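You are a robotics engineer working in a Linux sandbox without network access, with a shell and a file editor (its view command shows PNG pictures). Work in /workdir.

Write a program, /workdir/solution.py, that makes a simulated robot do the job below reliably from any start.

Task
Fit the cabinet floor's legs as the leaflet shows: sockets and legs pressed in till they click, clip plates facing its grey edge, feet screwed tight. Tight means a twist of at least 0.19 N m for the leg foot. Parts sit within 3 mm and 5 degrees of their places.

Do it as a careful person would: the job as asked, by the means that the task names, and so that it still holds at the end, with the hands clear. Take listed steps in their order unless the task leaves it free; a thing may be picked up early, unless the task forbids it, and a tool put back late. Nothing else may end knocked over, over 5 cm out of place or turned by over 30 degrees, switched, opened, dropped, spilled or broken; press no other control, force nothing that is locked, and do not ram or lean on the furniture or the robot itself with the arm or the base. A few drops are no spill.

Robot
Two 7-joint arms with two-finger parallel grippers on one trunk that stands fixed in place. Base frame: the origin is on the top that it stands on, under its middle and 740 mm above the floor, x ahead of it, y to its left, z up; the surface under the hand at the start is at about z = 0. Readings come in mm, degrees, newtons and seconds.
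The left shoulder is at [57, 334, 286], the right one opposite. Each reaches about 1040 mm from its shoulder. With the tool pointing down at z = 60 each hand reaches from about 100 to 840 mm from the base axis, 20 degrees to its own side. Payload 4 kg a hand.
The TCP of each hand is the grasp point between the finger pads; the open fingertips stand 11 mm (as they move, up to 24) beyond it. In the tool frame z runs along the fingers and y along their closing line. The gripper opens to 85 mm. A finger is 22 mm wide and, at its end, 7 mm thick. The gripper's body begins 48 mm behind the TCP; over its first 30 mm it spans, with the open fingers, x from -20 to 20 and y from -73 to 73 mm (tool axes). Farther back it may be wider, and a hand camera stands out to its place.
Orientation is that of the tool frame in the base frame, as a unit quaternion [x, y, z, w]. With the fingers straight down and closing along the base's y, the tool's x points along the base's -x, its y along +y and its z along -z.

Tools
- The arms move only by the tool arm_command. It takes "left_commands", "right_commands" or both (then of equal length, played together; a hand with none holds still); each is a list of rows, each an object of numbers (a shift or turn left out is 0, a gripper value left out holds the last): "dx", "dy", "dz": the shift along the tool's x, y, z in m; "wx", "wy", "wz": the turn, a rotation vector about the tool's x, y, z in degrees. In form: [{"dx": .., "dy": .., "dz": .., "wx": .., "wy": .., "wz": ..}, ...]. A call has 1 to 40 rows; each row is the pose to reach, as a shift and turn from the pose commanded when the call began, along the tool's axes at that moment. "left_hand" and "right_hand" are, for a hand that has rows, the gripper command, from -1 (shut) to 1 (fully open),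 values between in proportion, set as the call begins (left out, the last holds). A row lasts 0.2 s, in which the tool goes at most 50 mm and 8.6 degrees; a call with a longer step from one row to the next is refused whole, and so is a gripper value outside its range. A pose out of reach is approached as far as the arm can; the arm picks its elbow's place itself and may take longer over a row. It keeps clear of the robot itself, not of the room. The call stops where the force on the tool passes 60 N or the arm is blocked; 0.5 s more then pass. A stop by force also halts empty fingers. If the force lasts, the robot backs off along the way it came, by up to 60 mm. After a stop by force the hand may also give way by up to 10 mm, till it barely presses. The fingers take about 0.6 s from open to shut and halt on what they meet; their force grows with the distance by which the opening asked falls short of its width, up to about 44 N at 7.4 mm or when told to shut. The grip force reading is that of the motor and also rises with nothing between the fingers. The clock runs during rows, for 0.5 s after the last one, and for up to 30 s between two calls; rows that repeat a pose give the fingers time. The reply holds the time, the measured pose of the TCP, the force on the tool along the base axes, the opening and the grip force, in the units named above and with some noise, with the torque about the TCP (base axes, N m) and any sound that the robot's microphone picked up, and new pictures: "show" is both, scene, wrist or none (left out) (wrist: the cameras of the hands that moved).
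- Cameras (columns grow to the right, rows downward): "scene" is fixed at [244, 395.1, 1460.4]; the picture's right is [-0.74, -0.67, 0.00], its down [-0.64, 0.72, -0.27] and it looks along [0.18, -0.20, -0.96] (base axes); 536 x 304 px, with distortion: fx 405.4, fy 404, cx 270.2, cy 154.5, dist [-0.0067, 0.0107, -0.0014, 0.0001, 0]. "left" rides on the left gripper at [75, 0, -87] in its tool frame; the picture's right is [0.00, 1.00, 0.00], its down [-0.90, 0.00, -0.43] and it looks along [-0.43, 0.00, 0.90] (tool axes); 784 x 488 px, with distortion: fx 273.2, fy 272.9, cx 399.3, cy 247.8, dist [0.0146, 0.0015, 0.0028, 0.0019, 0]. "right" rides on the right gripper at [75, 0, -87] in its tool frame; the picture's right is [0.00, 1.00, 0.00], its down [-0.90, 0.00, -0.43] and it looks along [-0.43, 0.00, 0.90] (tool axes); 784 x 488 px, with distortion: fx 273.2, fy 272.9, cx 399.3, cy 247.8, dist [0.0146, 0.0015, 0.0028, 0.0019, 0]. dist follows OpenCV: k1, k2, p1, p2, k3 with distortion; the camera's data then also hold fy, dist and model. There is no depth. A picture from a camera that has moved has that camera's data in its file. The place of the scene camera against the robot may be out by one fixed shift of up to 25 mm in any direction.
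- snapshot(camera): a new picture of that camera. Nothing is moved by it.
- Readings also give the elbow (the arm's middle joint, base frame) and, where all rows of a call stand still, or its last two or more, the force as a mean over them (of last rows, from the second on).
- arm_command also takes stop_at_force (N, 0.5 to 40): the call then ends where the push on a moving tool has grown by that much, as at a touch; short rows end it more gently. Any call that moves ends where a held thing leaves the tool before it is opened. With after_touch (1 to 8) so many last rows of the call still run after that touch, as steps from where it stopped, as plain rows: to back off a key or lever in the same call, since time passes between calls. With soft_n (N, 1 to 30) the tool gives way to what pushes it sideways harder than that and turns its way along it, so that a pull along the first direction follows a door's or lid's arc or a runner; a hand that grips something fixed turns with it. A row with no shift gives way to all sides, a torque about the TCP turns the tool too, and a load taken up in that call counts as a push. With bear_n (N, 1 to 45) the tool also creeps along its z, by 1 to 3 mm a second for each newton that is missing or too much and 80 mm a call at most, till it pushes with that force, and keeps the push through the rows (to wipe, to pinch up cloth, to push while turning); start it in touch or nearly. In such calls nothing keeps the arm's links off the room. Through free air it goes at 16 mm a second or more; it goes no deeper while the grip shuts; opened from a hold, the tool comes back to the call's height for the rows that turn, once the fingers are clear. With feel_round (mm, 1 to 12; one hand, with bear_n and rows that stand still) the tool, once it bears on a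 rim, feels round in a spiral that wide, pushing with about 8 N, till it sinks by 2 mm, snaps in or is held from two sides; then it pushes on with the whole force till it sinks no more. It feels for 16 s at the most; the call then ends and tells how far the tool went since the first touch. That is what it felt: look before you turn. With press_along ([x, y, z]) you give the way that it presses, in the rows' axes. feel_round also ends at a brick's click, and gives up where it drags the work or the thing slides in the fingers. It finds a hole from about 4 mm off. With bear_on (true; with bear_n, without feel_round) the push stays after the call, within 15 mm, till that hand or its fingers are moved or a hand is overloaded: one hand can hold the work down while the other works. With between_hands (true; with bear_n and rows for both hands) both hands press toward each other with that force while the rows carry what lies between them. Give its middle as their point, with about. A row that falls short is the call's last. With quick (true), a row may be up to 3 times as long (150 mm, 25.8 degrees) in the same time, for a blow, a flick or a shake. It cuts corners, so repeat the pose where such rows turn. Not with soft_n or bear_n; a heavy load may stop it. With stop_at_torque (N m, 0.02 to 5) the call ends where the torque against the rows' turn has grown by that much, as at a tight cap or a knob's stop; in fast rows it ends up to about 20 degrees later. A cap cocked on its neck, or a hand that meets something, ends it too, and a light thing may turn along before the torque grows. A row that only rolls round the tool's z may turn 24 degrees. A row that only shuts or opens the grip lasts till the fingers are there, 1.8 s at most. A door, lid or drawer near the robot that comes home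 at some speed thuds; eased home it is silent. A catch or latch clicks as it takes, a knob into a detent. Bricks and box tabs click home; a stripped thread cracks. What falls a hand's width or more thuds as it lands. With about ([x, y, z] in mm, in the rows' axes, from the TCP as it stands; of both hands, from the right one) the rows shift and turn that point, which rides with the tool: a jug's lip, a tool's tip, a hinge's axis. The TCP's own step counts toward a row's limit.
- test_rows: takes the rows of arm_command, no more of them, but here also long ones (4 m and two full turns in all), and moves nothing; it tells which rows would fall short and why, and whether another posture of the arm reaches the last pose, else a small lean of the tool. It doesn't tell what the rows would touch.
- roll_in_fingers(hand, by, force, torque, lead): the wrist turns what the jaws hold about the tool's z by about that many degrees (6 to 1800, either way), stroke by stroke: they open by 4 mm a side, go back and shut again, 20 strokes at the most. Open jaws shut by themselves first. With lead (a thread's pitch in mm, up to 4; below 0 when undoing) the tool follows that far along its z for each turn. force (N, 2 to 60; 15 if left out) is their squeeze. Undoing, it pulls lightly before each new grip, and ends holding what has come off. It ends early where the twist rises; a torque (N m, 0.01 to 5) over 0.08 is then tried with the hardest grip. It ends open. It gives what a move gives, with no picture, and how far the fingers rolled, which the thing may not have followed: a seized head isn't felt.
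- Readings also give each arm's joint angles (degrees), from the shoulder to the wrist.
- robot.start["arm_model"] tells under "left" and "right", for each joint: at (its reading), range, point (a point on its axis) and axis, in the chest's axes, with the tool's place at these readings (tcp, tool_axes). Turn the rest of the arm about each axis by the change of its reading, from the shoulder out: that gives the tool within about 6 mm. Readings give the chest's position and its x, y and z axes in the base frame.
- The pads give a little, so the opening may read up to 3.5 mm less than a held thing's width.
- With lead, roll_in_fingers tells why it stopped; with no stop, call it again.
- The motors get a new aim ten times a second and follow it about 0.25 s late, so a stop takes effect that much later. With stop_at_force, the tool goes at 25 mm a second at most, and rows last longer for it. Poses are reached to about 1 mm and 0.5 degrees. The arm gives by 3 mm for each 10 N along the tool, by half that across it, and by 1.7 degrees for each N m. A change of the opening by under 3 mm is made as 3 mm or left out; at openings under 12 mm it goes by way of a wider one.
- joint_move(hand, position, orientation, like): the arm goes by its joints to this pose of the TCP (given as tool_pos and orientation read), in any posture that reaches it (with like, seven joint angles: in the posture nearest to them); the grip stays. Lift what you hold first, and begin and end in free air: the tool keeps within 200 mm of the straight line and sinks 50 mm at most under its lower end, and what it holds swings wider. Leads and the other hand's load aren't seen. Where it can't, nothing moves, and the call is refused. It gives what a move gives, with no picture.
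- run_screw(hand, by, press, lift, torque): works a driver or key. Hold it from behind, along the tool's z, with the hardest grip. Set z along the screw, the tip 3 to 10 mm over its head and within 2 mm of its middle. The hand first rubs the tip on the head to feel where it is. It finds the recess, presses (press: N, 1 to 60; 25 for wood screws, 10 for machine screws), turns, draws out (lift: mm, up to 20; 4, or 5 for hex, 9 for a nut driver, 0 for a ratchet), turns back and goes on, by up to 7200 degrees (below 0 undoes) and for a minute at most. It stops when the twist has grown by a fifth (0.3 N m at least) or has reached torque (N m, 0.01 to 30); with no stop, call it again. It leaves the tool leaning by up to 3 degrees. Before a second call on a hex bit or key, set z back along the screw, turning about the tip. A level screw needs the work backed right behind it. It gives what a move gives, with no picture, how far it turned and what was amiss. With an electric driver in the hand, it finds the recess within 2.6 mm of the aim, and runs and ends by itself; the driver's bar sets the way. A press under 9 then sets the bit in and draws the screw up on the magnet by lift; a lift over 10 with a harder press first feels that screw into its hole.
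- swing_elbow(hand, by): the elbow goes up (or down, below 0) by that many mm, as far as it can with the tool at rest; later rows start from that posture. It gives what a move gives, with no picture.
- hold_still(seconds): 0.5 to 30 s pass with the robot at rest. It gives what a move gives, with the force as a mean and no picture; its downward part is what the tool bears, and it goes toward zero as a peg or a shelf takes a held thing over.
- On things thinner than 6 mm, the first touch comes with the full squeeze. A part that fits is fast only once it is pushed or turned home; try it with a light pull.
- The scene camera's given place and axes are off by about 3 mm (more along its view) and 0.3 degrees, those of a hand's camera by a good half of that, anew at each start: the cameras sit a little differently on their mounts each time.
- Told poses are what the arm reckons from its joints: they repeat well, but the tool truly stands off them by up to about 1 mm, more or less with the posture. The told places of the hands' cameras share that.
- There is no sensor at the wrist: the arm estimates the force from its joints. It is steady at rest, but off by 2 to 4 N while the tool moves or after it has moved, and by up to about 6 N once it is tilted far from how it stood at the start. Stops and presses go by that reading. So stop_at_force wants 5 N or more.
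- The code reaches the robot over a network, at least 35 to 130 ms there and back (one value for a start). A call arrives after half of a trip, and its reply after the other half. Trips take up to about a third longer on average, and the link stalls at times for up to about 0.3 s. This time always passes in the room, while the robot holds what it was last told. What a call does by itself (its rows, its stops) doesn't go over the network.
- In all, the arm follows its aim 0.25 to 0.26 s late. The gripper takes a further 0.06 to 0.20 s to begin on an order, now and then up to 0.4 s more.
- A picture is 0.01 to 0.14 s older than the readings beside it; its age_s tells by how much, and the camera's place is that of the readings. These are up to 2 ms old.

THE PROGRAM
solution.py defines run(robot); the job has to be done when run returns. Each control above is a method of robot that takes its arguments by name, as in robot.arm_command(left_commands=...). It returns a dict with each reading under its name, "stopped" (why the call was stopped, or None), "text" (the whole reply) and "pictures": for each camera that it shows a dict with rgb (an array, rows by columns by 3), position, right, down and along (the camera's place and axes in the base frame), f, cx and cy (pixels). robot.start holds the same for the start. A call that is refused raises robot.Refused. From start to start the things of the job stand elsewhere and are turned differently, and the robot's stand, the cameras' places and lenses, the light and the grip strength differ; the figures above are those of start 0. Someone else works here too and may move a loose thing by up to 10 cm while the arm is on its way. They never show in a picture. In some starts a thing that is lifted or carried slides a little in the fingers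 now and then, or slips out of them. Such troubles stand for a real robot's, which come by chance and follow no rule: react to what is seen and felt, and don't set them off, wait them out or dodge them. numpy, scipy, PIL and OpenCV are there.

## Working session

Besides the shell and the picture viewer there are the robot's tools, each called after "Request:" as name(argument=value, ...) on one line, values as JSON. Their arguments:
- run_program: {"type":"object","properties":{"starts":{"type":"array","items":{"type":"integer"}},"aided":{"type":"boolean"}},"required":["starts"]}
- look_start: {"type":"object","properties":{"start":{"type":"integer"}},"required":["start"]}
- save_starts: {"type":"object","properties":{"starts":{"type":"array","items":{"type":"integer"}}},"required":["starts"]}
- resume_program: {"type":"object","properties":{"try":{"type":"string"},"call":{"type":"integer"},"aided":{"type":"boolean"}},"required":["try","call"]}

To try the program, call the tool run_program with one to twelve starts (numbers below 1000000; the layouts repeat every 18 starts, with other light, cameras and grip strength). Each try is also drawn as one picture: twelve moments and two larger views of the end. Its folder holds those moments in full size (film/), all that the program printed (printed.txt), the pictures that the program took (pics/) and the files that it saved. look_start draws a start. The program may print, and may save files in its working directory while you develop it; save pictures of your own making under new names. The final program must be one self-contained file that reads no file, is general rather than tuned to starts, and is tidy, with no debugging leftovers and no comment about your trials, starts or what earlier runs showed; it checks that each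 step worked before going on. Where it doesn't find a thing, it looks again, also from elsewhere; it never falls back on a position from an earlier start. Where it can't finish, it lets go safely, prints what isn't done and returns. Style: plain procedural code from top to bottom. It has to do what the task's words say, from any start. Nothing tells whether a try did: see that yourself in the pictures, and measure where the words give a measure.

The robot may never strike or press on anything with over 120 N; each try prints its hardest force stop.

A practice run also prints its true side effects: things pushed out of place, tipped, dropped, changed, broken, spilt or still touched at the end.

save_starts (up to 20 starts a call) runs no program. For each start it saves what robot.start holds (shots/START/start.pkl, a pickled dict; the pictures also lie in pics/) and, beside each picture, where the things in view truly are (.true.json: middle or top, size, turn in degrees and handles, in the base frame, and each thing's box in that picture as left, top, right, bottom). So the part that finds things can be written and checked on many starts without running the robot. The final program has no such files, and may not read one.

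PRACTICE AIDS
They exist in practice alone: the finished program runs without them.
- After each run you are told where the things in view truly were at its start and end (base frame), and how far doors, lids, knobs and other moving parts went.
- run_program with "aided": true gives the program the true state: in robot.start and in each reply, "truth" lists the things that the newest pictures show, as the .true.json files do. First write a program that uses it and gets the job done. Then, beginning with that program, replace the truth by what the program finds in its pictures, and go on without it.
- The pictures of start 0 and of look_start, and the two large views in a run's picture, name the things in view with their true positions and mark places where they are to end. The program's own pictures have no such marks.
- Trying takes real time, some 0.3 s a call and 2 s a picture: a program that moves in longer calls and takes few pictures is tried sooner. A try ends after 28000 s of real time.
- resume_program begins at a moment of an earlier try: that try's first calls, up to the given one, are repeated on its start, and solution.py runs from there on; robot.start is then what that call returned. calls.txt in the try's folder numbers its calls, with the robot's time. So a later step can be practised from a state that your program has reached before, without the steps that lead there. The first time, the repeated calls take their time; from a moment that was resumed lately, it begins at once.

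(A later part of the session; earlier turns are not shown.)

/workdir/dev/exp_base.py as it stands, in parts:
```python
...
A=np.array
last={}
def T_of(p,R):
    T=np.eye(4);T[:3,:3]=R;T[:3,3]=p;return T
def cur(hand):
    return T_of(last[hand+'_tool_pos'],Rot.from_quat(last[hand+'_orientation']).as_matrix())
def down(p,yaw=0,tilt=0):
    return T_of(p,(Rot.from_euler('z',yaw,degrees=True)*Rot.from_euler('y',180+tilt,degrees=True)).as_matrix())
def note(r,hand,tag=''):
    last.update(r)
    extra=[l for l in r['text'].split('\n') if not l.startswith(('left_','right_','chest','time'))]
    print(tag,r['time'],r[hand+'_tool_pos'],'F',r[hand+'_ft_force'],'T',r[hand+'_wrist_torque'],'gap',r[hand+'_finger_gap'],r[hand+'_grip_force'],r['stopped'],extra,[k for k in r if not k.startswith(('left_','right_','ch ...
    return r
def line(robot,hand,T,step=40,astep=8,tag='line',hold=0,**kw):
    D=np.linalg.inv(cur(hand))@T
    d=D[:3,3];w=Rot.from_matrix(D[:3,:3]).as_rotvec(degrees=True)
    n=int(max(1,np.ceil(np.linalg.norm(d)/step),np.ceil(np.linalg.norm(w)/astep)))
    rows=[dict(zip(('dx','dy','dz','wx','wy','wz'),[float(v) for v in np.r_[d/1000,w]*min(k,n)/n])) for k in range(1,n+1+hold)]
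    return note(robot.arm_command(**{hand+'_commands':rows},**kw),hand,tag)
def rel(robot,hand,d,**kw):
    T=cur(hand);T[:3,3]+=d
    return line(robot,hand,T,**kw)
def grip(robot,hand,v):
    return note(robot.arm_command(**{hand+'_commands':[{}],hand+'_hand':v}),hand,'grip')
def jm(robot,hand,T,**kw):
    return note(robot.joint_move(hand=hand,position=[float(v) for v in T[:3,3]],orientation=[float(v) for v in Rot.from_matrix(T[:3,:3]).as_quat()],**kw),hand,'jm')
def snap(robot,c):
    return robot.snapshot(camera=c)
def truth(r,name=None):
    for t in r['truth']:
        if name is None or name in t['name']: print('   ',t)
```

```bash
cd /workdir; cat > dev/mont.py <<'E'
import sys,cv2,numpy as np,glob,os
# usage: mont.py out cols scale files...
out=sys.argv[1];cols=int(sys.argv[2]);sc=float(sys.argv[3]);fs=sys.argv[4:]
ims=[]
for f in fs:
    im=cv2.imread(f); im=cv2.resize(im,(int(784*sc),int(488*sc)),interpolation=cv2.INTER_AREA if sc<1 else cv2.INTER_CUBIC)
    cv2.putText(im,os.path.basename(f)[:-4],(4,16),0,0.5,(0,255,255),1); ims.append(im)
while len(ims)%cols: ims.append(ims[0]*0)
cv2.imwrite(out,np.vstack([np.hstack(ims[i:i+cols]) for i in range(0,len(ims),cols)]))
E
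cut -c1-130 runs/004_start1/printed.txt | head -14; ls runs/004_start1/pics/*.png; python3 dev/mont.py tmp/a.png 2 1 $(ls runs/004_start1/pics/*.png | sed -n '5,10p')
```

```text
jm 15.1 [300.1, -0.5, 174.9] F [-2.9, 3.5, 4.0] T [-0.59, 0.25, -0.02] gap 85.2 0.0 None [] []
jm 17.2 [427.4, 123.2, 149.9] F [-0.3, -0.6, -1.9] T [0.12, -0.22, 0.05] gap 85.2 0.0 None [] []
line 18.2 [428.1, 122.2, 79.4] F [-0.1, -0.6, -1.1] T [0.05, -0.26, 0.01] gap 85.2 0.1 None ["left joints allow a turn about the t
line 19.2 [427.9, 123.0, 45.9] F [-0.1, -1.0, -1.1] T [0.18, -0.15, -0.01] gap 85.2 0.0 None ["left joints allow a turn about the 
grip 20.9 [428.0, 123.1, 46.0] F [0.1, -1.2, -1.0] T [0.21, -0.15, -0.06] gap 40.8 44.4 None ["left joints allow a turn about the 
line 23.0 [427.7, 123.9, 300.1] F [0.2, -0.7, -1.2] T [0.15, -0.29, 0.02] gap 40.8 44.5 None ["left joints allow a turn about the 
line 26.1 [300.8, 130.2, 299.7] F [-0.4, -1.6, -0.2] T [0.26, -0.35, 0.05] gap 40.8 44.5 None ["left joints allow a turn about the
line 26.8 [299.9, 129.5, 275.6] F [0.4, -2.1, -1.2] T [0.2, -0.11, 0.09] gap 40.8 44.6 None ["left joints allow a turn about the t
line 28.0 [299.3, 111.5, 175.0] F [-4.0, 2.2, 2.8] T [-0.24, 0.34, -0.29] gap 85.2 0.0 None ["right joints allow a turn about the 
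line 28.8 [300.0, 130.3, 310.4] F [0.2, -1.8, -0.7] T [0.17, -0.15, -0.04] gap 40.8 44.3 None ["left joints allow a turn about the
line 30.5 [300.2, -51.0, 175.4] F [-4.0, 4.1, 2.5] T [-0.09, 0.36, -0.2] gap 85.2 0.0 None ["right joints allow a turn about the t
line 33.6 [428.0, 200.2, 310.3] F [-0.1, -1.5, -0.9] T [0.15, -0.28, 0.05] gap 40.8 45.2 None ["left joints allow a turn about the
line 35.3 [427.6, 121.6, 149.3] F [0.5, -1.5, -0.8] T [0.17, -0.13, 0.16] gap 40.8 44.7 None ["left joints allow a turn about the 
line 36.4 [428.9, 123.2, 45.7] F [0.9, -1.6, 0.8] T [0.14, -0.05, -0.03] gap 40.8 44.6 None ["left joints allow a turn about the t
runs/004_start1/pics/000_left.png
runs/004_start1/pics/000_right.png
runs/004_start1/pics/000_scene.png
runs/004_start1/pics/004_left.png
runs/004_start1/pics/006_left.png
runs/004_start1/pics/010_left.png
runs/004_start1/pics/012_left.png
runs/004_start1/pics/017_right.png
runs/004_start1/pics/019_right.png
runs/004_start1/pics/029_left.png
runs/004_start1/pics/031_left.png
runs/004_start1/pics/034_left.png
runs/004_start1/pics/036_left.png
runs/004_start1/pics/038_left.png
runs/004_start1/pics/039_scene.png
```

View /workdir/tmp/a.png

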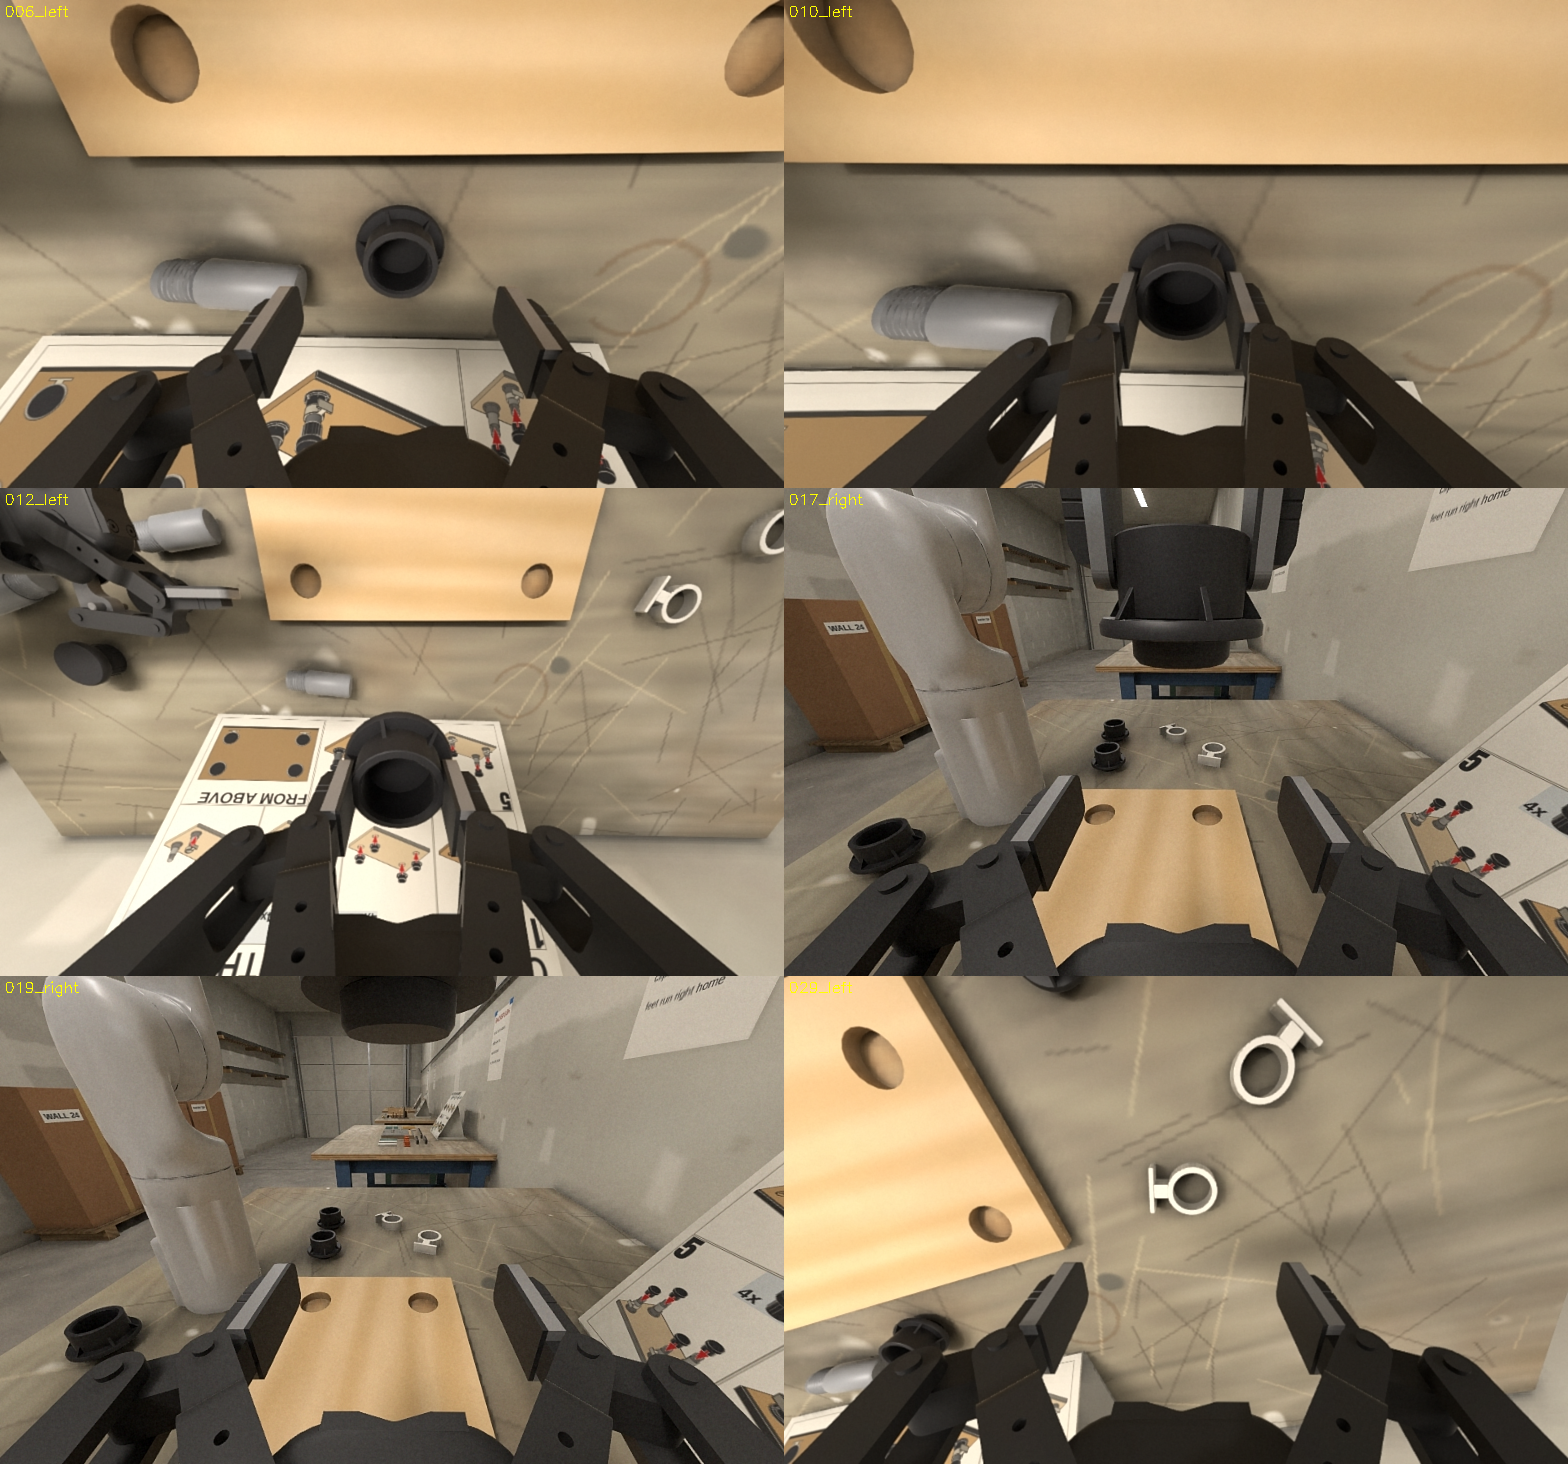

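```bash
cd /workdir; python3 - <<'E'
import cv2,numpy as np
p='runs/004_start1/pics/'
def crop(f,x,y,w,h,s=3,g=1):
    im=cv2.imread(p+f)[y:y+h,x:x+w]
    im=(255*(im/255.)**g).astype(np.uint8)
    return cv2.resize(im,None,fx=s,fy=s,interpolation=cv2.INTER_CUBIC)
a=[crop(f,315,170,170,170) for f in('031_left.png','034_left.png','036_left.png')]
b=[crop('017_right.png',315,20,170,170,g=0.6),crop('010_left.png',315,200,170,170,g=0.6),crop('038_left.png',315,200,170,170,g=0.8)]
cv2.imwrite('tmp/a.png',np.vstack([np.hstack(a),np.hstack(b)]))
E
```

```text
(no output)
```

View /workdir/tmp/a.png

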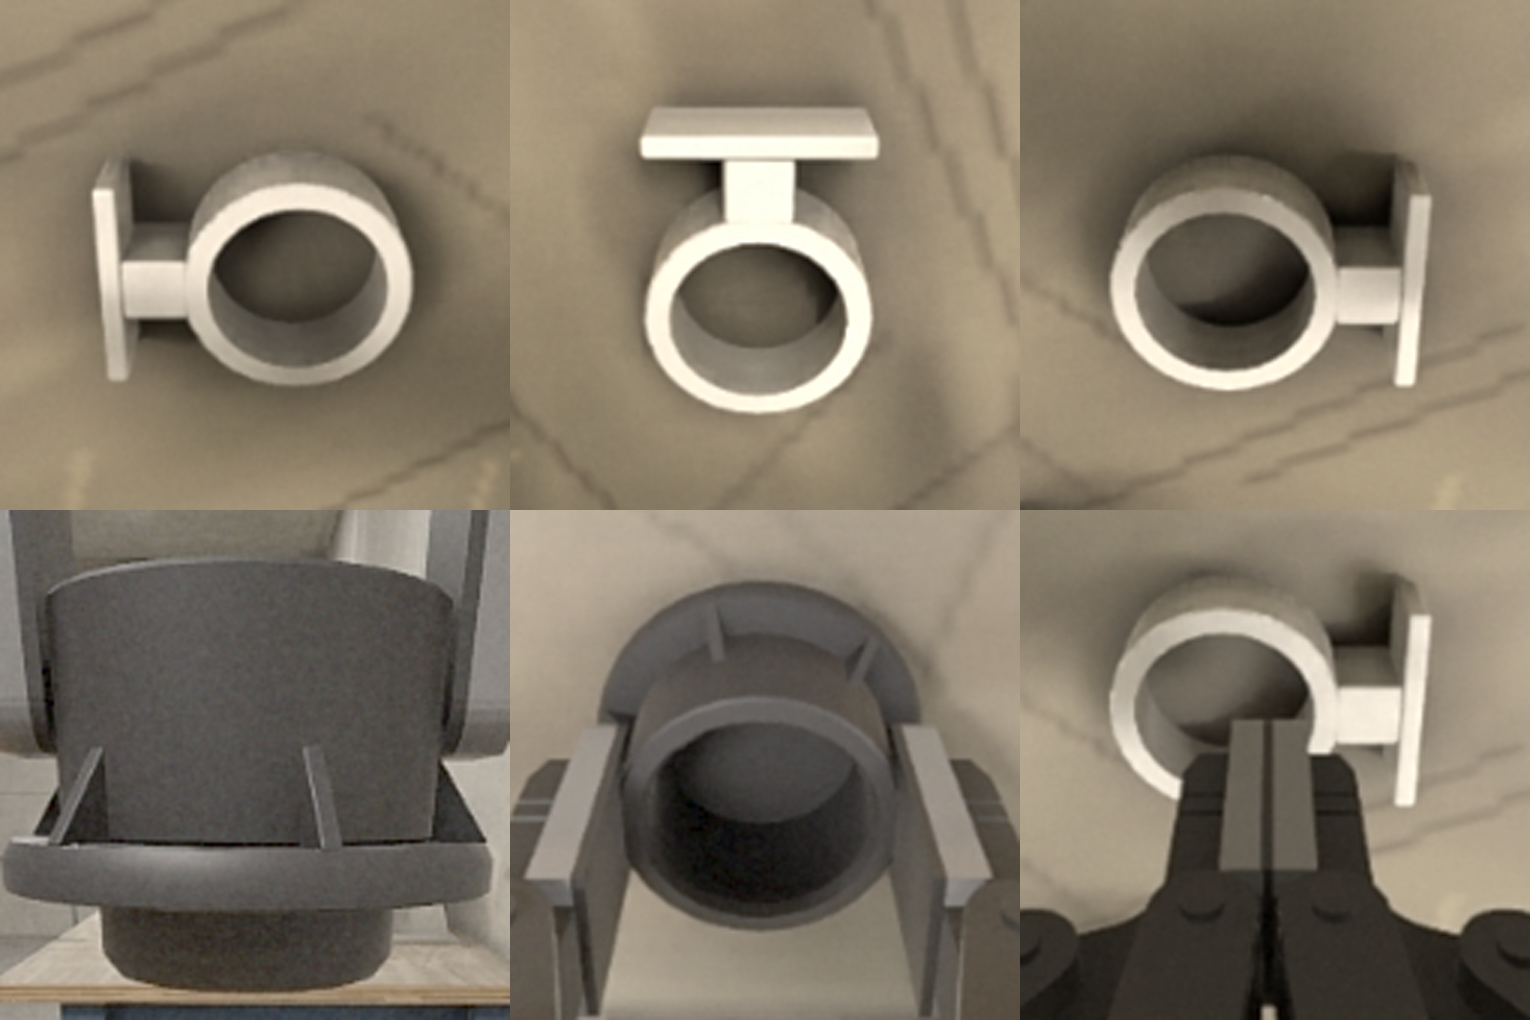

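```bash
cd /workdir; cat > dev/camu.py <<'E'
import numpy as np, cv2, json
def load(path):
    c=json.load(open(path[:-4]+'.json'))
    for k in('position','right','down','along','dist'): c[k]=np.array(c[k],float)
    c['rgb']=cv2.imread(path)[...,::-1].copy()
    return c
def proj(c,P):
    P=np.atleast_2d(P)-c['position']
    x=P@c['right'];y=P@c['down'];z=P@c['along'];x=x/z;y=y/z
    k1,k2,p1,p2,k3=c['dist'];r2=x*x+y*y;g=1+k1*r2+k2*r2*r2+k3*r2**3
    return np.c_[c['f']*(x*g+2*p1*x*y+p2*(r2+2*x*x))+c['cx'],c['fy']*(y*g+p1*(r2+2*y*y)+2*p2*x*y)+c['cy']]
def rectify(c,x0,x1,y0,y1,z,s):
    # top view: rows go along -x, cols along -y
    X,Y=np.meshgrid(np.arange(x1,x0,-1/s),np.arange(y1,y0,-1/s),indexing='ij')
    uv=proj(c,np.c_[X.ravel(),Y.ravel(),np.full(X.size,z)]).reshape(X.shape+(2,)).astype(np.float32)
    return cv2.remap(c['rgb'],uv[...,0],uv[...,1],cv2.INTER_CUBIC)
def back(c,uv,z):
    K=np.array([[c['f'],0,c['cx']],[0,c['fy'],c['cy']],[0,0,1]])
    n=cv2.undistortPoints(np.array(uv,float).reshape(-1,1,2),K,c['dist']).reshape(-1,2)
    d=n[:,:1]*c['right']+n[:,1:]*c['down']+c['along']
    return c['position']+d*((z-c['position'][2])/d[:,2:])
E
python3 - <<'E'
import sys; sys.path.insert(0,'dev')
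from camu import *
import pickle
c=load('runs/004_start1/pics/012_left.png')
print(back(c,[(306,92),(537,92),(268,132),(569,132)],20))
c=load('runs/004_start1/pics/006_left.png')
print(back(c,[(155,54),(90,156)],20))
c=pickle.load(open('shots/0/start.pkl','rb'))['pictures']['right']
im=rectify(c,340,760,-100,190,20,2)
c=pickle.load(open('shots/0/start.pkl','rb'))['pictures']['left']
im2=rectify(c,340,760,-100,190,20,2)
cv2.imwrite('tmp/a.png',np.hstack([im,im2])[...,::-1])
E
```

```text
[[327.08315455  14.23284491  20.        ]
 [327.22182212 283.34313429  20.        ]
 [370.30035566 -39.03986104  20.        ]
 [370.21887961 331.97224943  20.        ]]
[[326.967994    14.44477632  20.        ]
 [369.88268885 -34.76806505  20.        ]]
```

View /workdir/tmp/a.png

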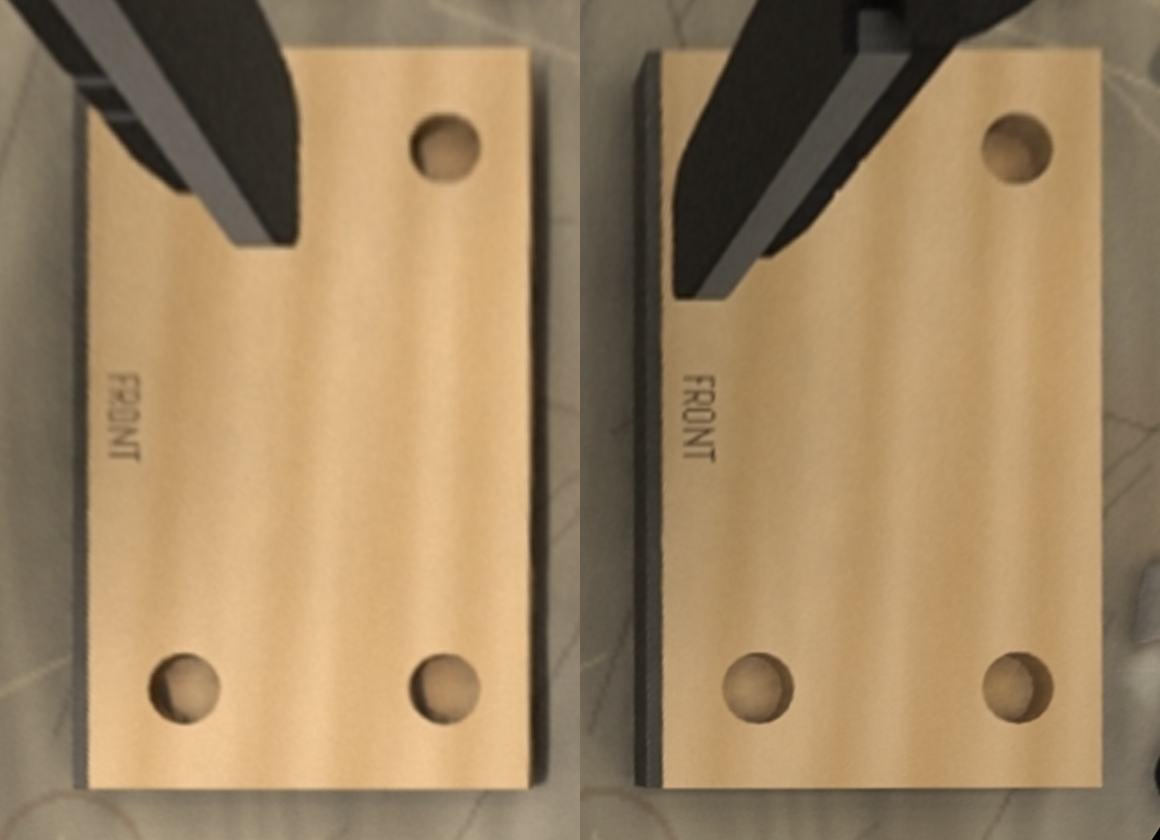

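```bash
cd /workdir; sed -i "s/if not l.startswith(('left_','right_','chest','time'))\]/if not l.startswith(('left_','right_','chest','time','left joints','right joints'))]/; s/if not k.startswith(('left_','right_','chest'/if not k.startswith(('left','right','chest'/" dev/exp_base.py
cat > dev/e2.py <<'E'
def run(robot):
    last.update(robot.start)
    H=[328,15]
    line(robot,'left',down([428,123,150],0))
    line(robot,'left',down([428,123,45],0))
    grip(robot,'left',-1)
    line(robot,'left',down([428,123,100],0))
    line(robot,'left',down(H+[100],0)); snap(robot,'left')
    line(robot,'left',down(H+[70],0)); snap(robot,'left')
    for z in range(66,40,-2):
        r=line(robot,'left',down(H+[z],0),hold=2,tag='z%d'%z)
        if abs(r['left_ft_force'][2])>45: break
    truth(snap(robot,'left'),'socket')
    grip(robot,'left',1)
    line(robot,'left',down(H+[150],0)); truth(snap(robot,'left'),'socket')
    line(robot,'left',down([300,300,250],0))
    # leg
    jm(robot,'right',down([283,-122,150],0)); snap(robot,'right')
    line(robot,'right',down([283,-122,70],8)); snap(robot,'right')
    line(robot,'right',down([283,-122,70],-82)); snap(robot,'right')
E
cat dev/exp_base.py dev/e2.py > solution.py
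```

```text
(no output)
```

Request:
run_program(starts=[1], aided=true)

```text
start 1: the program ran to its end; ended at 37 s after 32 calls; force stops 0; side effects: none; picture: runs/005_start1/film.png
truly, at the start (base frame, mm): toe kick clip middle [352.0, 455.0, 9.0], turned -18.0 degrees; toe kick clip middle [280.0, 541.0, 9.0], turned -144.0 degrees; leg socket middle [173.0, 425.0, 18.0], turned -14.0 degrees; cabinet leg middle [283.0, -122.0, 16.0], turned -82.0 degrees; leg foot middle [160.0, -321.0, 21.0], turned -59.0 degrees; leg socket middle [160.0, 532.0, 18.0], turned 30.0 degrees; cabinet leg middle [451.0, 16.0, 16.0], turned -96.0 degrees; leg foot middle [109.0, -160.0, 21.0], turned -123.0 degrees; leg socket middle [428.0, 123.0, 18.0], turned 137.0 degrees; cabinet leg middle [343.0, -328.0, 16.0], turned 108.0 degrees; leg foot middle [423.0, -269.0, 21.0], turned 161.0 degrees; leg socket middle [-12.0, 241.0, 18.0], turned 29.0 degrees; cabinet leg middle [237.0, -238.0, 16.0], turned 17.0 degrees; leg foot middle [345.0, -152.0, 21.0], turned -32.0 degrees; leaflet middle [603.0, 63.0, 133.0], turned -92.0 degrees; cabinet floor middle [257.0, 150.0, 10.0], turned -90.0 degrees
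truly, at the end (base frame, mm): toe kick clip middle [280.0, 541.0, 9.0], turned -144.0 degrees; leg socket middle [173.0, 425.0, 18.0], turned -14.0 degrees; cabinet leg middle [283.0, -122.0, 16.0], turned -82.0 degrees; leg foot middle [160.0, -321.0, 21.0], turned -59.0 degrees; leg socket middle [160.0, 532.0, 18.0], turned 30.0 degrees; cabinet leg middle [451.0, 16.0, 16.0], turned -96.0 degrees; leg foot middle [109.0, -160.0, 21.0], turned -123.0 degrees; leg socket middle [328.0, 15.0, 29.0], turned 137.0 degrees; cabinet leg middle [343.0, -328.0, 16.0], turned 108.0 degrees; leg foot middle [423.0, -269.0, 21.0], turned 161.0 degrees; leg socket middle [-12.0, 241.0, 18.0], turned 29.0 degrees; cabinet leg middle [237.0, -238.0, 16.0], turned 17.0 degrees; leg foot middle [345.0, -152.0, 21.0], turned -32.0 degrees; cabinet floor middle [257.0, 150.0, 10.0], turned -90.0 degrees; leaflet middle [603.0, 63.0, 133.0], turned -92.0 degrees
0.28, 0.02] gap 40.8 44.2 None [] []
z56 16.3 [328.4, 14.9, 56.9] F [2.7, -2.8, 0.6] T [0.18, -0.33, 0.02] gap 40.8 44.5 None [] []
z54 17.4 [328.0, 14.7, 56.7] F [3.2, -1.3, 7.3] T [0.24, -0.22, 0.0] gap 40.8 44.6 None [] []
z52 18.6 [328.0, 14.6, 56.6] F [2.1, -0.4, 18.4] T [0.29, -0.13, 0.01] gap 40.8 44.7 None [] []
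z50 19.7 [328.4, 14.7, 55.7] F [-0.3, 3.0, 29.6] T [0.26, -0.18, 0.05] gap 40.8 44.9 None ['heard: snap'] ['heard']
z48 20.9 [328.4, 14.7, 47.7] F [2.3, 1.6, 28.5] T [0.23, 0.07, 0.4] gap 40.8 44.9 None [] []
z46 22.0 [328.3, 14.7, 47.7] F [1.9, 2.2, 30.8] T [0.17, 0.07, 0.5] gap 40.8 44.9 None [] []
z44 23.2 [328.4, 14.7, 47.7] F [0.1, 3.7, 40.2] T [0.27, 0.11, 1.01] gap 40.8 44.3 None [] []
z42 24.3 [328.3, 14.7, 47.7] F [-1.6, 4.7, 53.0] T [0.37, 0.18, 1.27] gap 40.8 45.0 None [] []
    {'name': 'leg socket', 'centre': [173.0, 425.0, 18.0], 'size': [56.0, 56.0, 36.0], 'yaw': -14.0, 'tilt': 0, 'foot_top_z': [0.0, 37.0]}
    {'name': 'leg socket', 'centre': [160.0, 532.0, 18.0], 'size': [56.0, 56.0, 36.0], 'yaw': 30.0, 'tilt': 0, 'foot_top_z': [0.0, 37.0]}
    {'name': 'leg socket', 'centre': [328.0, 15.0, 29.0], 'size': [56.0, 56.0, 36.0], 'yaw': 137.0, 'tilt': 0, 'foot_top_z': [11.0, 47.0]}
    {'name': 'leg socket', 'centre': [-12.0, 241.0, 18.0], 'size': [56.0, 56.0, 36.0], 'yaw': 29.0, 'tilt': 0, 'foot_top_z': [0.0, 37.0]}
grip 25.5 [326.9, 15.8, 27.7] F [3.6, -0.8, 8.3] T [0.07, -0.12, 0.23] gap 86.9 0.0 None [] []
line 27.0 [326.2, 16.7, 145.5] F [0.7, -1.5, -1.3] T [0.07, -0.06, 0.04] gap 85.2 0.1 None [] []
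    {'name': 'leg socket', 'centre': [173.0, 425.0, 18.0], 'size': [56.0, 56.0, 36.0], 'yaw': -14.0, 'tilt': 0, 'foot_top_z': [0.0, 37.0]}
    {'name': 'leg socket', 'centre': [160.0, 532.0, 18.0], 'size': [56.0, 56.0, 36.0], 'yaw': 30.0, 'tilt': 0, 'foot_top_z': [0.0, 37.0]}
    {'name': 'leg socket', 'centre': [328.0, 15.0, 29.0], 'size': [56.0, 56.0, 36.0], 'yaw': 137.0, 'tilt': 0, 'foot_top_z': [11.0, 47.0]}
    {'name': 'leg socket', 'centre': [-12.0, 241.0, 18.0], 'size': [56.0, 56.0, 36.0], 'yaw': 29.0, 'tilt': 0, 'foot_top_z': [0.0, 37.0]}
line 29.6 [300.6, 299.5, 249.0] F [1.0, -1.3, 0.3] T [0.17, -0.06, 0.14] gap 85.2 0.1 None [] []
jm 32.7 [283.0, -121.9, 150.0] F [0.2, -0.2, 2.2] T [0.2, 0.0, -0.06] gap 85.2 0.0 None [] []
line 34.0 [282.3, -122.1, 70.0] F [-1.0, 0.1, 0.9] T [0.14, -0.25, -0.05] gap 85.2 0.1 None [] []
line 37.0 [283.7, -122.2, 69.4] F [-0.3, 0.2, 1.0] T [-0.02, -0.02, 0.09] gap 85.2 0.0 None [] []
```

```bash
cd /workdir; python3 - <<'E'
s=open('dev/exp_base.py').read()
s=s.replace("last={}","last={};cmd={}")
s=s.replace("D=np.linalg.inv(cur(hand))@T","D=np.linalg.inv(cmd.get(hand,cur(hand)))@T; cmd[hand]=T.copy()")
s=s.replace("    return note(robot.arm_command(**{hand+'_commands':rows},**kw),hand,tag)","    r=note(robot.arm_command(**{hand+'_commands':rows},**kw),hand,tag)\n    if r['stopped']: cmd[hand]=cur(hand)\n    return r")
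s=s.replace("T=cur(hand);T[:3,3]+=d","T=cmd.get(hand,cur(hand)).copy();T[:3,3]+=d")
s=s.replace("def jm(robot,hand,T,**kw):\n","def jm(robot,hand,T,**kw):\n    cmd[hand]=T.copy()\n")
s=s.replace("""def truth(r,name=None):
    for t in r['truth']:
        if name is None or name in t['name']: print('   ',t)""","""def truth(r,near):
    for t in r['truth']:
        if np.hypot(t['centre'][0]-near[0],t['centre'][1]-near[1])<40: print('   ',list(t.values()))""")
open('dev/exp_base.py','w').write(s)
E
cat > dev/e3.py <<'E'
def run(robot):
    last.update(robot.start)
    H=[328,15]
    line(robot,'left',down([428,123,150],0))
    line(robot,'left',down([428,123,37],0))
    grip(robot,'left',-1)
    line(robot,'left',down([428,123,100],0))
    line(robot,'left',down(H+[100],0))
    line(robot,'left',down(H+[62],0))
    r=line(robot,'left',down(H+[33],0),step=2,hold=2)
    truth(snap(robot,'left'),H)
    line(robot,'left',down(H+[46],0))
    grip(robot,'left',1)
    line(robot,'left',down(H+[150],0))
    line(robot,'left',down([300,350,250],0))
    # leg: tool body towards the thread end, camera on top
    L=A([283,-122,16.]); a=A([np.cos(np.radians(-82)),np.sin(np.radians(-82)),0])
    th=45
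    G=down(L+a*5+[0,0,11],-82,th)
    pre=G.copy(); pre[:3,3]+=[0,0,80]
    jm(robot,'right',pre); grip(robot,'right',0.4); snap(robot,'right')
    line(robot,'right',G); snap(robot,'right')
    grip(robot,'right',-1); snap(robot,'right')
    line(robot,'right',pre)
    # leg frame: z along a, origin at butt
    Lf=T_of(L-a*42,A([np.cross(np.cross(a,[0,0,1]),a),np.cross(a,np.cross(np.cross(a,[0,0,1]),a)),a]).T)
    inhand=np.linalg.inv(G)@Lf
    def place(z,yaw): return T_of(H+[z],Rot.from_euler('z',yaw,degrees=True).as_matrix())@np.linalg.inv(inhand)
    print(place(100,-90))
    rel(robot,'right',[0,0,80])
    jm(robot,'right',place(130,-90)); truth(snap(robot,'right'),H)
    line(robot,'right',place(60,-90)); truth(snap(robot,'right'),H)
    jm(robot,'left',down([328,130,110],-90,30)); snap(robot,'left')
    for z in range(48,14,-3):
        r=line(robot,'right',place(z,-90),hold=2,tag='z%d'%z)
        if abs(r['right_ft_force'][2])>22: break
    truth(snap(robot,'right'),H); snap(robot,'left')
    line(robot,'right',place(z+6,-90))
    grip(robot,'right',0.4)
    T=cmd['right'].copy(); T[:3,3]-=T[:3,2]*80
    line(robot,'right',T); truth(snap(robot,'left'),H)
    line(robot,'left',down([300,350,250],0))
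    jm(robot,'right',down(H+[170],0)); snap(robot,'right')
    grip(robot,'right',-1)
    line(robot,'right',down(H+[145],0))
    for z in range(140,105,-3):
        r=line(robot,'right',down(H+[z],0),hold=2,tag='z%d'%z)
        if abs(r['right_ft_force'][2])>45: break
    line(robot,'right',down(H+[170],0),right_hand=1); truth(snap(robot,'right'),H)
E
cat dev/exp_base.py dev/e3.py > solution.py
```

```text
(no output)
```

Request:
run_program(starts=[1], aided=true)

```text
start 1: the program ran to its end; ended at 89 s after 55 calls; force stops 0; side effects: none; picture: runs/006_start1/film.png
truly, at the start (base frame, mm): toe kick clip middle [352.0, 455.0, 9.0], turned -18.0 degrees; toe kick clip middle [280.0, 541.0, 9.0], turned -144.0 degrees; leg socket middle [173.0, 425.0, 18.0], turned -14.0 degrees; cabinet leg middle [283.0, -122.0, 16.0], turned -82.0 degrees; leg foot middle [160.0, -321.0, 21.0], turned -59.0 degrees; leg socket middle [160.0, 532.0, 18.0], turned 30.0 degrees; cabinet leg middle [451.0, 16.0, 16.0], turned -96.0 degrees; leg foot middle [109.0, -160.0, 21.0], turned -123.0 degrees; leg socket middle [428.0, 123.0, 18.0], turned 137.0 degrees; cabinet leg middle [343.0, -328.0, 16.0], turned 108.0 degrees; leg foot middle [423.0, -269.0, 21.0], turned 161.0 degrees; leg socket middle [-12.0, 241.0, 18.0], turned 29.0 degrees; cabinet leg middle [237.0, -238.0, 16.0], turned 17.0 degrees; leg foot middle [345.0, -152.0, 21.0], turned -32.0 degrees; leaflet middle [603.0, 63.0, 133.0], turned -92.0 degrees; cabinet floor middle [257.0, 150.0, 10.0], turned -90.0 degrees
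truly, at the end (base frame, mm): toe kick clip middle [352.0, 455.0, 9.0], turned -18.0 degrees; leg socket middle [173.0, 425.0, 18.0], turned -14.0 degrees; cabinet leg middle [366.0, -86.0, 16.0], turned 176.0 degrees; leg foot middle [160.0, -321.0, 21.0], turned -59.0 degrees; cabinet leg middle [451.0, 16.0, 16.0], turned -96.0 degrees; leg foot middle [109.0, -160.0, 21.0], turned -123.0 degrees; leg socket middle [329.0, 15.0, 29.0], turned 137.0 degrees; cabinet leg middle [343.0, -328.0, 16.0], turned 108.0 degrees; leg foot middle [423.0, -269.0, 21.0], turned 161.0 degrees; leg socket middle [-12.0, 241.0, 18.0], turned 29.0 degrees; cabinet leg middle [237.0, -238.0, 16.0], turned 17.0 degrees; leg foot middle [347.0, -153.0, 21.0], turned -38.0 degrees; cabinet floor middle [257.0, 150.0, 10.0], turned -90.0 degrees; leaflet middle [603.0, 63.0, 133.0], turned -92.0 degrees
-0.29, 0.02, 0.04] gap 31.2 43.7 None [] []
z45 58.3 [327.5, 4.2, 97.2] F [-3.0, 0.5, 14.6] T [-0.22, 0.02, 0.05] gap 31.2 43.9 None [] []
z42 59.5 [327.6, 3.8, 97.3] F [-3.2, -2.7, 23.1] T [-0.08, 0.08, 0.08] gap 31.2 44.1 None [] []
    ['cabinet leg', [328.0, 23.0, 89.0], [32.0, 32.0, 84.0], -101.0, 1, [47.0, 132.0]]
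    ['leg socket', [329.0, 15.0, 29.0], [56.0, 56.0, 36.0], 137.0, 0, [11.0, 47.0]]
line 60.4 [327.7, 4.3, 97.3] F [-2.1, 0.8, 10.9] T [-0.2, 0.03, -0.04] gap 31.2 44.0 None [] []
grip 61.9 [327.6, 4.1, 97.2] F [-1.8, 2.0, 2.6] T [-0.38, -0.06, -0.17] gap 60.0 0.1 None [] []
line 63.0 [327.5, -52.1, 151.3] F [-1.3, 3.3, 0.8] T [-0.47, -0.12, -0.11] gap 60.0 0.2 None [] []
    ['leg socket', [329.0, 15.0, 29.0], [56.0, 56.0, 36.0], 137.0, 0, [11.0, 47.0]]
line 66.0 [299.9, 350.2, 249.7] F [0.7, -2.1, -1.4] T [0.2, -0.1, -0.04] gap 84.7 0.0 None [] []
jm 71.6 [327.9, 15.1, 170.5] F [0.5, -0.5, 1.2] T [0.36, 0.03, 0.08] gap 60.0 0.2 None [] []
grip 73.1 [328.0, 15.0, 170.3] F [0.4, -0.5, 1.2] T [0.36, 0.03, 0.08] gap 0.0 27.6 None [] []
line 73.8 [327.4, 15.2, 145.3] F [-0.4, 0.1, 1.1] T [-0.02, -0.12, 0.0] gap 0.0 27.4 None [] []
z140 75.0 [327.8, 15.3, 140.1] F [0.9, 0.5, 2.3] T [0.05, 0.08, 0.09] gap 0.0 27.2 None [] []
z137 76.1 [327.8, 15.4, 136.9] F [-0.3, -0.1, 2.9] T [0.1, -0.01, 0.01] gap 0.0 27.2 None [] []
z134 77.3 [327.7, 15.3, 133.6] F [-0.2, -0.3, 2.3] T [0.17, 0.02, -0.02] gap 0.0 27.1 None [] []
z131 78.4 [328.0, 15.1, 131.3] F [-0.3, -0.7, 3.2] T [0.14, -0.04, 0.0] gap 0.0 27.0 None [] []
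z128 79.6 [328.1, 15.3, 127.9] F [-0.6, -0.8, 3.1] T [0.25, -0.14, 0.02] gap 0.0 27.1 None [] []
z125 80.8 [328.2, 15.3, 124.8] F [-0.2, -0.7, 2.8] T [0.13, -0.18, -0.05] gap 0.0 27.7 None [] []
z122 81.9 [327.5, 15.2, 121.5] F [-0.1, -1.6, 3.4] T [0.26, 0.0, -0.05] gap 0.0 27.0 None [] []
z119 83.1 [327.6, 15.2, 119.0] F [-0.6, -0.9, 3.6] T [0.15, -0.03, 0.02] gap 0.0 27.3 None [] []
z116 84.2 [327.8, 15.3, 115.7] F [0.0, -1.1, 3.0] T [0.16, -0.01, 0.04] gap 0.0 27.3 None [] []
z113 85.4 [327.9, 15.0, 113.1] F [-0.8, -0.8, 2.9] T [0.15, -0.08, -0.07] gap 0.0 27.6 None [] []
z110 86.5 [327.9, 15.0, 109.7] F [0.2, -0.3, 3.0] T [0.1, -0.09, 0.01] gap 0.0 26.9 None [] []
z107 87.7 [328.4, 15.2, 107.0] F [0.0, -0.2, 2.8] T [-0.02, -0.06, -0.02] gap 0.0 27.0 None [] []
line 88.6 [327.4, 14.6, 171.0] F [-0.3, 0.1, 0.2] T [0.07, 0.02, -0.05] gap 85.2 0.0 None [] []
    ['leg socket', [329.0, 15.0, 29.0], [56.0, 56.0, 36.0], 137.0, 0, [11.0, 47.0]]
```

```bash
cd /workdir; cut -c1-150 runs/006_start1/printed.txt | head -42; python3 dev/mont.py tmp/a.png 3 0.66 $(ls runs/006_start1/pics/*.png | sed -n '4,15p')
```

```text
line 1.7 [428.1, 122.3, 150.2] F [0.7, -0.5, -1.6] T [0.06, 0.0, 0.05] gap 85.2 0.1 None [] []
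line 2.9 [428.3, 122.6, 37.0] F [0.5, -1.0, -0.8] T [0.1, -0.08, 0.06] gap 85.2 0.1 None [] []
grip 4.4 [428.0, 122.8, 36.9] F [1.1, -1.0, -0.5] T [0.15, 0.02, 0.06] gap 40.8 44.8 None [] []
line 5.5 [428.3, 122.7, 100.4] F [0.1, -0.7, -0.8] T [0.11, -0.15, 0.12] gap 40.8 44.8 None [] []
line 6.9 [327.4, 14.3, 100.3] F [-1.1, -0.6, -0.6] T [0.04, -0.36, 0.02] gap 40.8 45.3 None [] []
line 7.6 [328.1, 14.2, 61.8] F [-0.8, -0.9, -1.7] T [0.06, -0.23, 0.0] gap 40.8 45.3 None [] []
line 11.6 [329.0, 14.7, 47.7] F [-3.1, 5.4, 32.7] T [0.25, 0.02, 0.12] gap 40.8 45.2 None ['heard: snap'] ['heard']
    ['leg socket', [329.0, 15.0, 29.0], [56.0, 56.0, 36.0], 137.0, 0, [11.0, 47.0]]
line 12.4 [329.0, 14.7, 47.7] F [0.4, 0.4, 4.6] T [0.1, -0.19, 0.13] gap 40.8 45.1 None [] []
grip 14.0 [328.9, 14.8, 47.7] F [-0.4, -0.8, -0.1] T [0.09, -0.17, 0.12] gap 84.7 0.0 None [] []
line 15.3 [327.6, 15.1, 150.6] F [0.4, -0.4, -0.9] T [-0.03, 0.08, 0.05] gap 84.7 0.0 None [] []
line 19.5 [299.9, 349.5, 250.3] F [-0.2, -1.8, -1.3] T [0.25, -0.18, -0.23] gap 84.7 0.1 None [] []
jm 24.2 [283.1, -126.8, 107.1] F [-1.7, 1.3, 1.6] T [-0.11, -0.13, -0.02] gap 85.2 0.1 None [] []
grip 25.3 [283.8, -127.1, 106.7] F [-2.1, 1.8, 2.4] T [-0.23, -0.21, -0.15] gap 59.3 0.1 None [] []
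line 26.6 [281.8, -125.5, 33.7] F [-5.8, 5.3, 24.5] T [-0.69, -1.02, -0.06] gap 59.5 1.4 None [] []
grip 28.4 [285.3, -126.0, 34.2] F [-0.8, 2.9, 25.1] T [-0.5, -1.2, -0.02] gap 31.9 44.8 None [] []
line 29.4 [284.5, -126.9, 106.8] F [-2.5, 1.6, 1.1] T [-0.18, -0.12, -0.15] gap 31.9 44.3 None [] []
[[ 1.55945015e-16 -1.00000000e+00 -1.40085864e-16  3.28000000e+02]
 [-7.07106781e-01 -1.63166138e-16  7.07106781e-01  4.00000000e+00]
 [-7.07106781e-01  4.01384866e-17 -7.07106781e-01  1.47000000e+02]
 [ 0.00000000e+00  0.00000000e+00  0.00000000e+00  1.00000000e+00]]
line 30.4 [283.6, -126.9, 187.1] F [-2.0, 1.8, 0.3] T [-0.08, -0.1, -0.12] gap 31.9 44.8 None [] []
jm 39.1 [328.2, 3.8, 177.1] F [-2.4, 1.8, 1.1] T [-0.24, -0.21, -0.19] gap 31.2 44.1 None [] []
    ['cabinet leg', [328.0, 23.0, 171.0], [32.0, 32.0, 84.0], -101.0, 2, [129.0, 214.0]]
    ['leg socket', [329.0, 15.0, 29.0], [56.0, 56.0, 36.0], 137.0, 0, [11.0, 47.0]]
line 40.4 [327.5, 3.8, 106.5] F [-1.0, 2.4, 2.1] T [-0.41, 0.03, 0.06] gap 31.2 43.0 None [] []
    ['cabinet leg', [328.0, 23.0, 98.0], [32.0, 32.0, 84.0], -102.0, 2, [56.0, 141.0]]
    ['leg socket', [329.0, 15.0, 29.0], [56.0, 56.0, 36.0], 137.0, 0, [11.0, 47.0]]
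jm 56.0 [327.7, 130.1, 109.6] F [0.4, 0.8, -0.5] T [-0.11, -0.16, -0.08] gap 84.7 0.0 None [] []
z48 57.2 [327.4, 4.6, 97.4] F [-1.9, 1.7, 8.5] T [-0.29, 0.02, 0.04] gap 31.2 43.7 None [] []
z45 58.3 [327.5, 4.2, 97.2] F [-3.0, 0.5, 14.6] T [-0.22, 0.02, 0.05] gap 31.2 43.9 None [] []
z42 59.5 [327.6, 3.8, 97.3] F [-3.2, -2.7, 23.1] T [-0.08, 0.08, 0.08] gap 31.2 44.1 None [] []
    ['cabinet leg', [328.0, 23.0, 89.0], [32.0, 32.0, 84.0], -101.0, 1, [47.0, 132.0]]
    ['leg socket', [329.0, 15.0, 29.0], [56.0, 56.0, 36.0], 137.0, 0, [11.0, 47.0]]
line 60.4 [327.7, 4.3, 97.3] F [-2.1, 0.8, 10.9] T [-0.2, 0.03, -0.04] gap 31.2 44.0 None [] []
grip 61.9 [327.6, 4.1, 97.2] F [-1.8, 2.0, 2.6] T [-0.38, -0.06, -0.17] gap 60.0 0.1 None [] []
line 63.0 [327.5, -52.1, 151.3] F [-1.3, 3.3, 0.8] T [-0.47, -0.12, -0.11] gap 60.0 0.2 None [] []
    ['leg socket', [329.0, 15.0, 29.0], [56.0, 56.0, 36.0], 137.0, 0, [11.0, 47.0]]
line 66.0 [299.9, 350.2, 249.7] F [0.7, -2.1, -1.4] T [0.2, -0.1, -0.04] gap 84.7 0.0 None [] []
jm 71.6 [327.9, 15.1, 170.5] F [0.5, -0.5, 1.2] T [0.36, 0.03, 0.08] gap 60.0 0.2 None [] []
grip 73.1 [328.0, 15.0, 170.3] F [0.4, -0.5, 1.2] T [0.36, 0.03, 0.08] gap 0.0 27.6 None [] []
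line 73.8 [327.4, 15.2, 145.3] F [-0.4, 0.1, 1.1] T [-0.02, -0.12, 0.0] gap 0.0 27.4 None [] []
```

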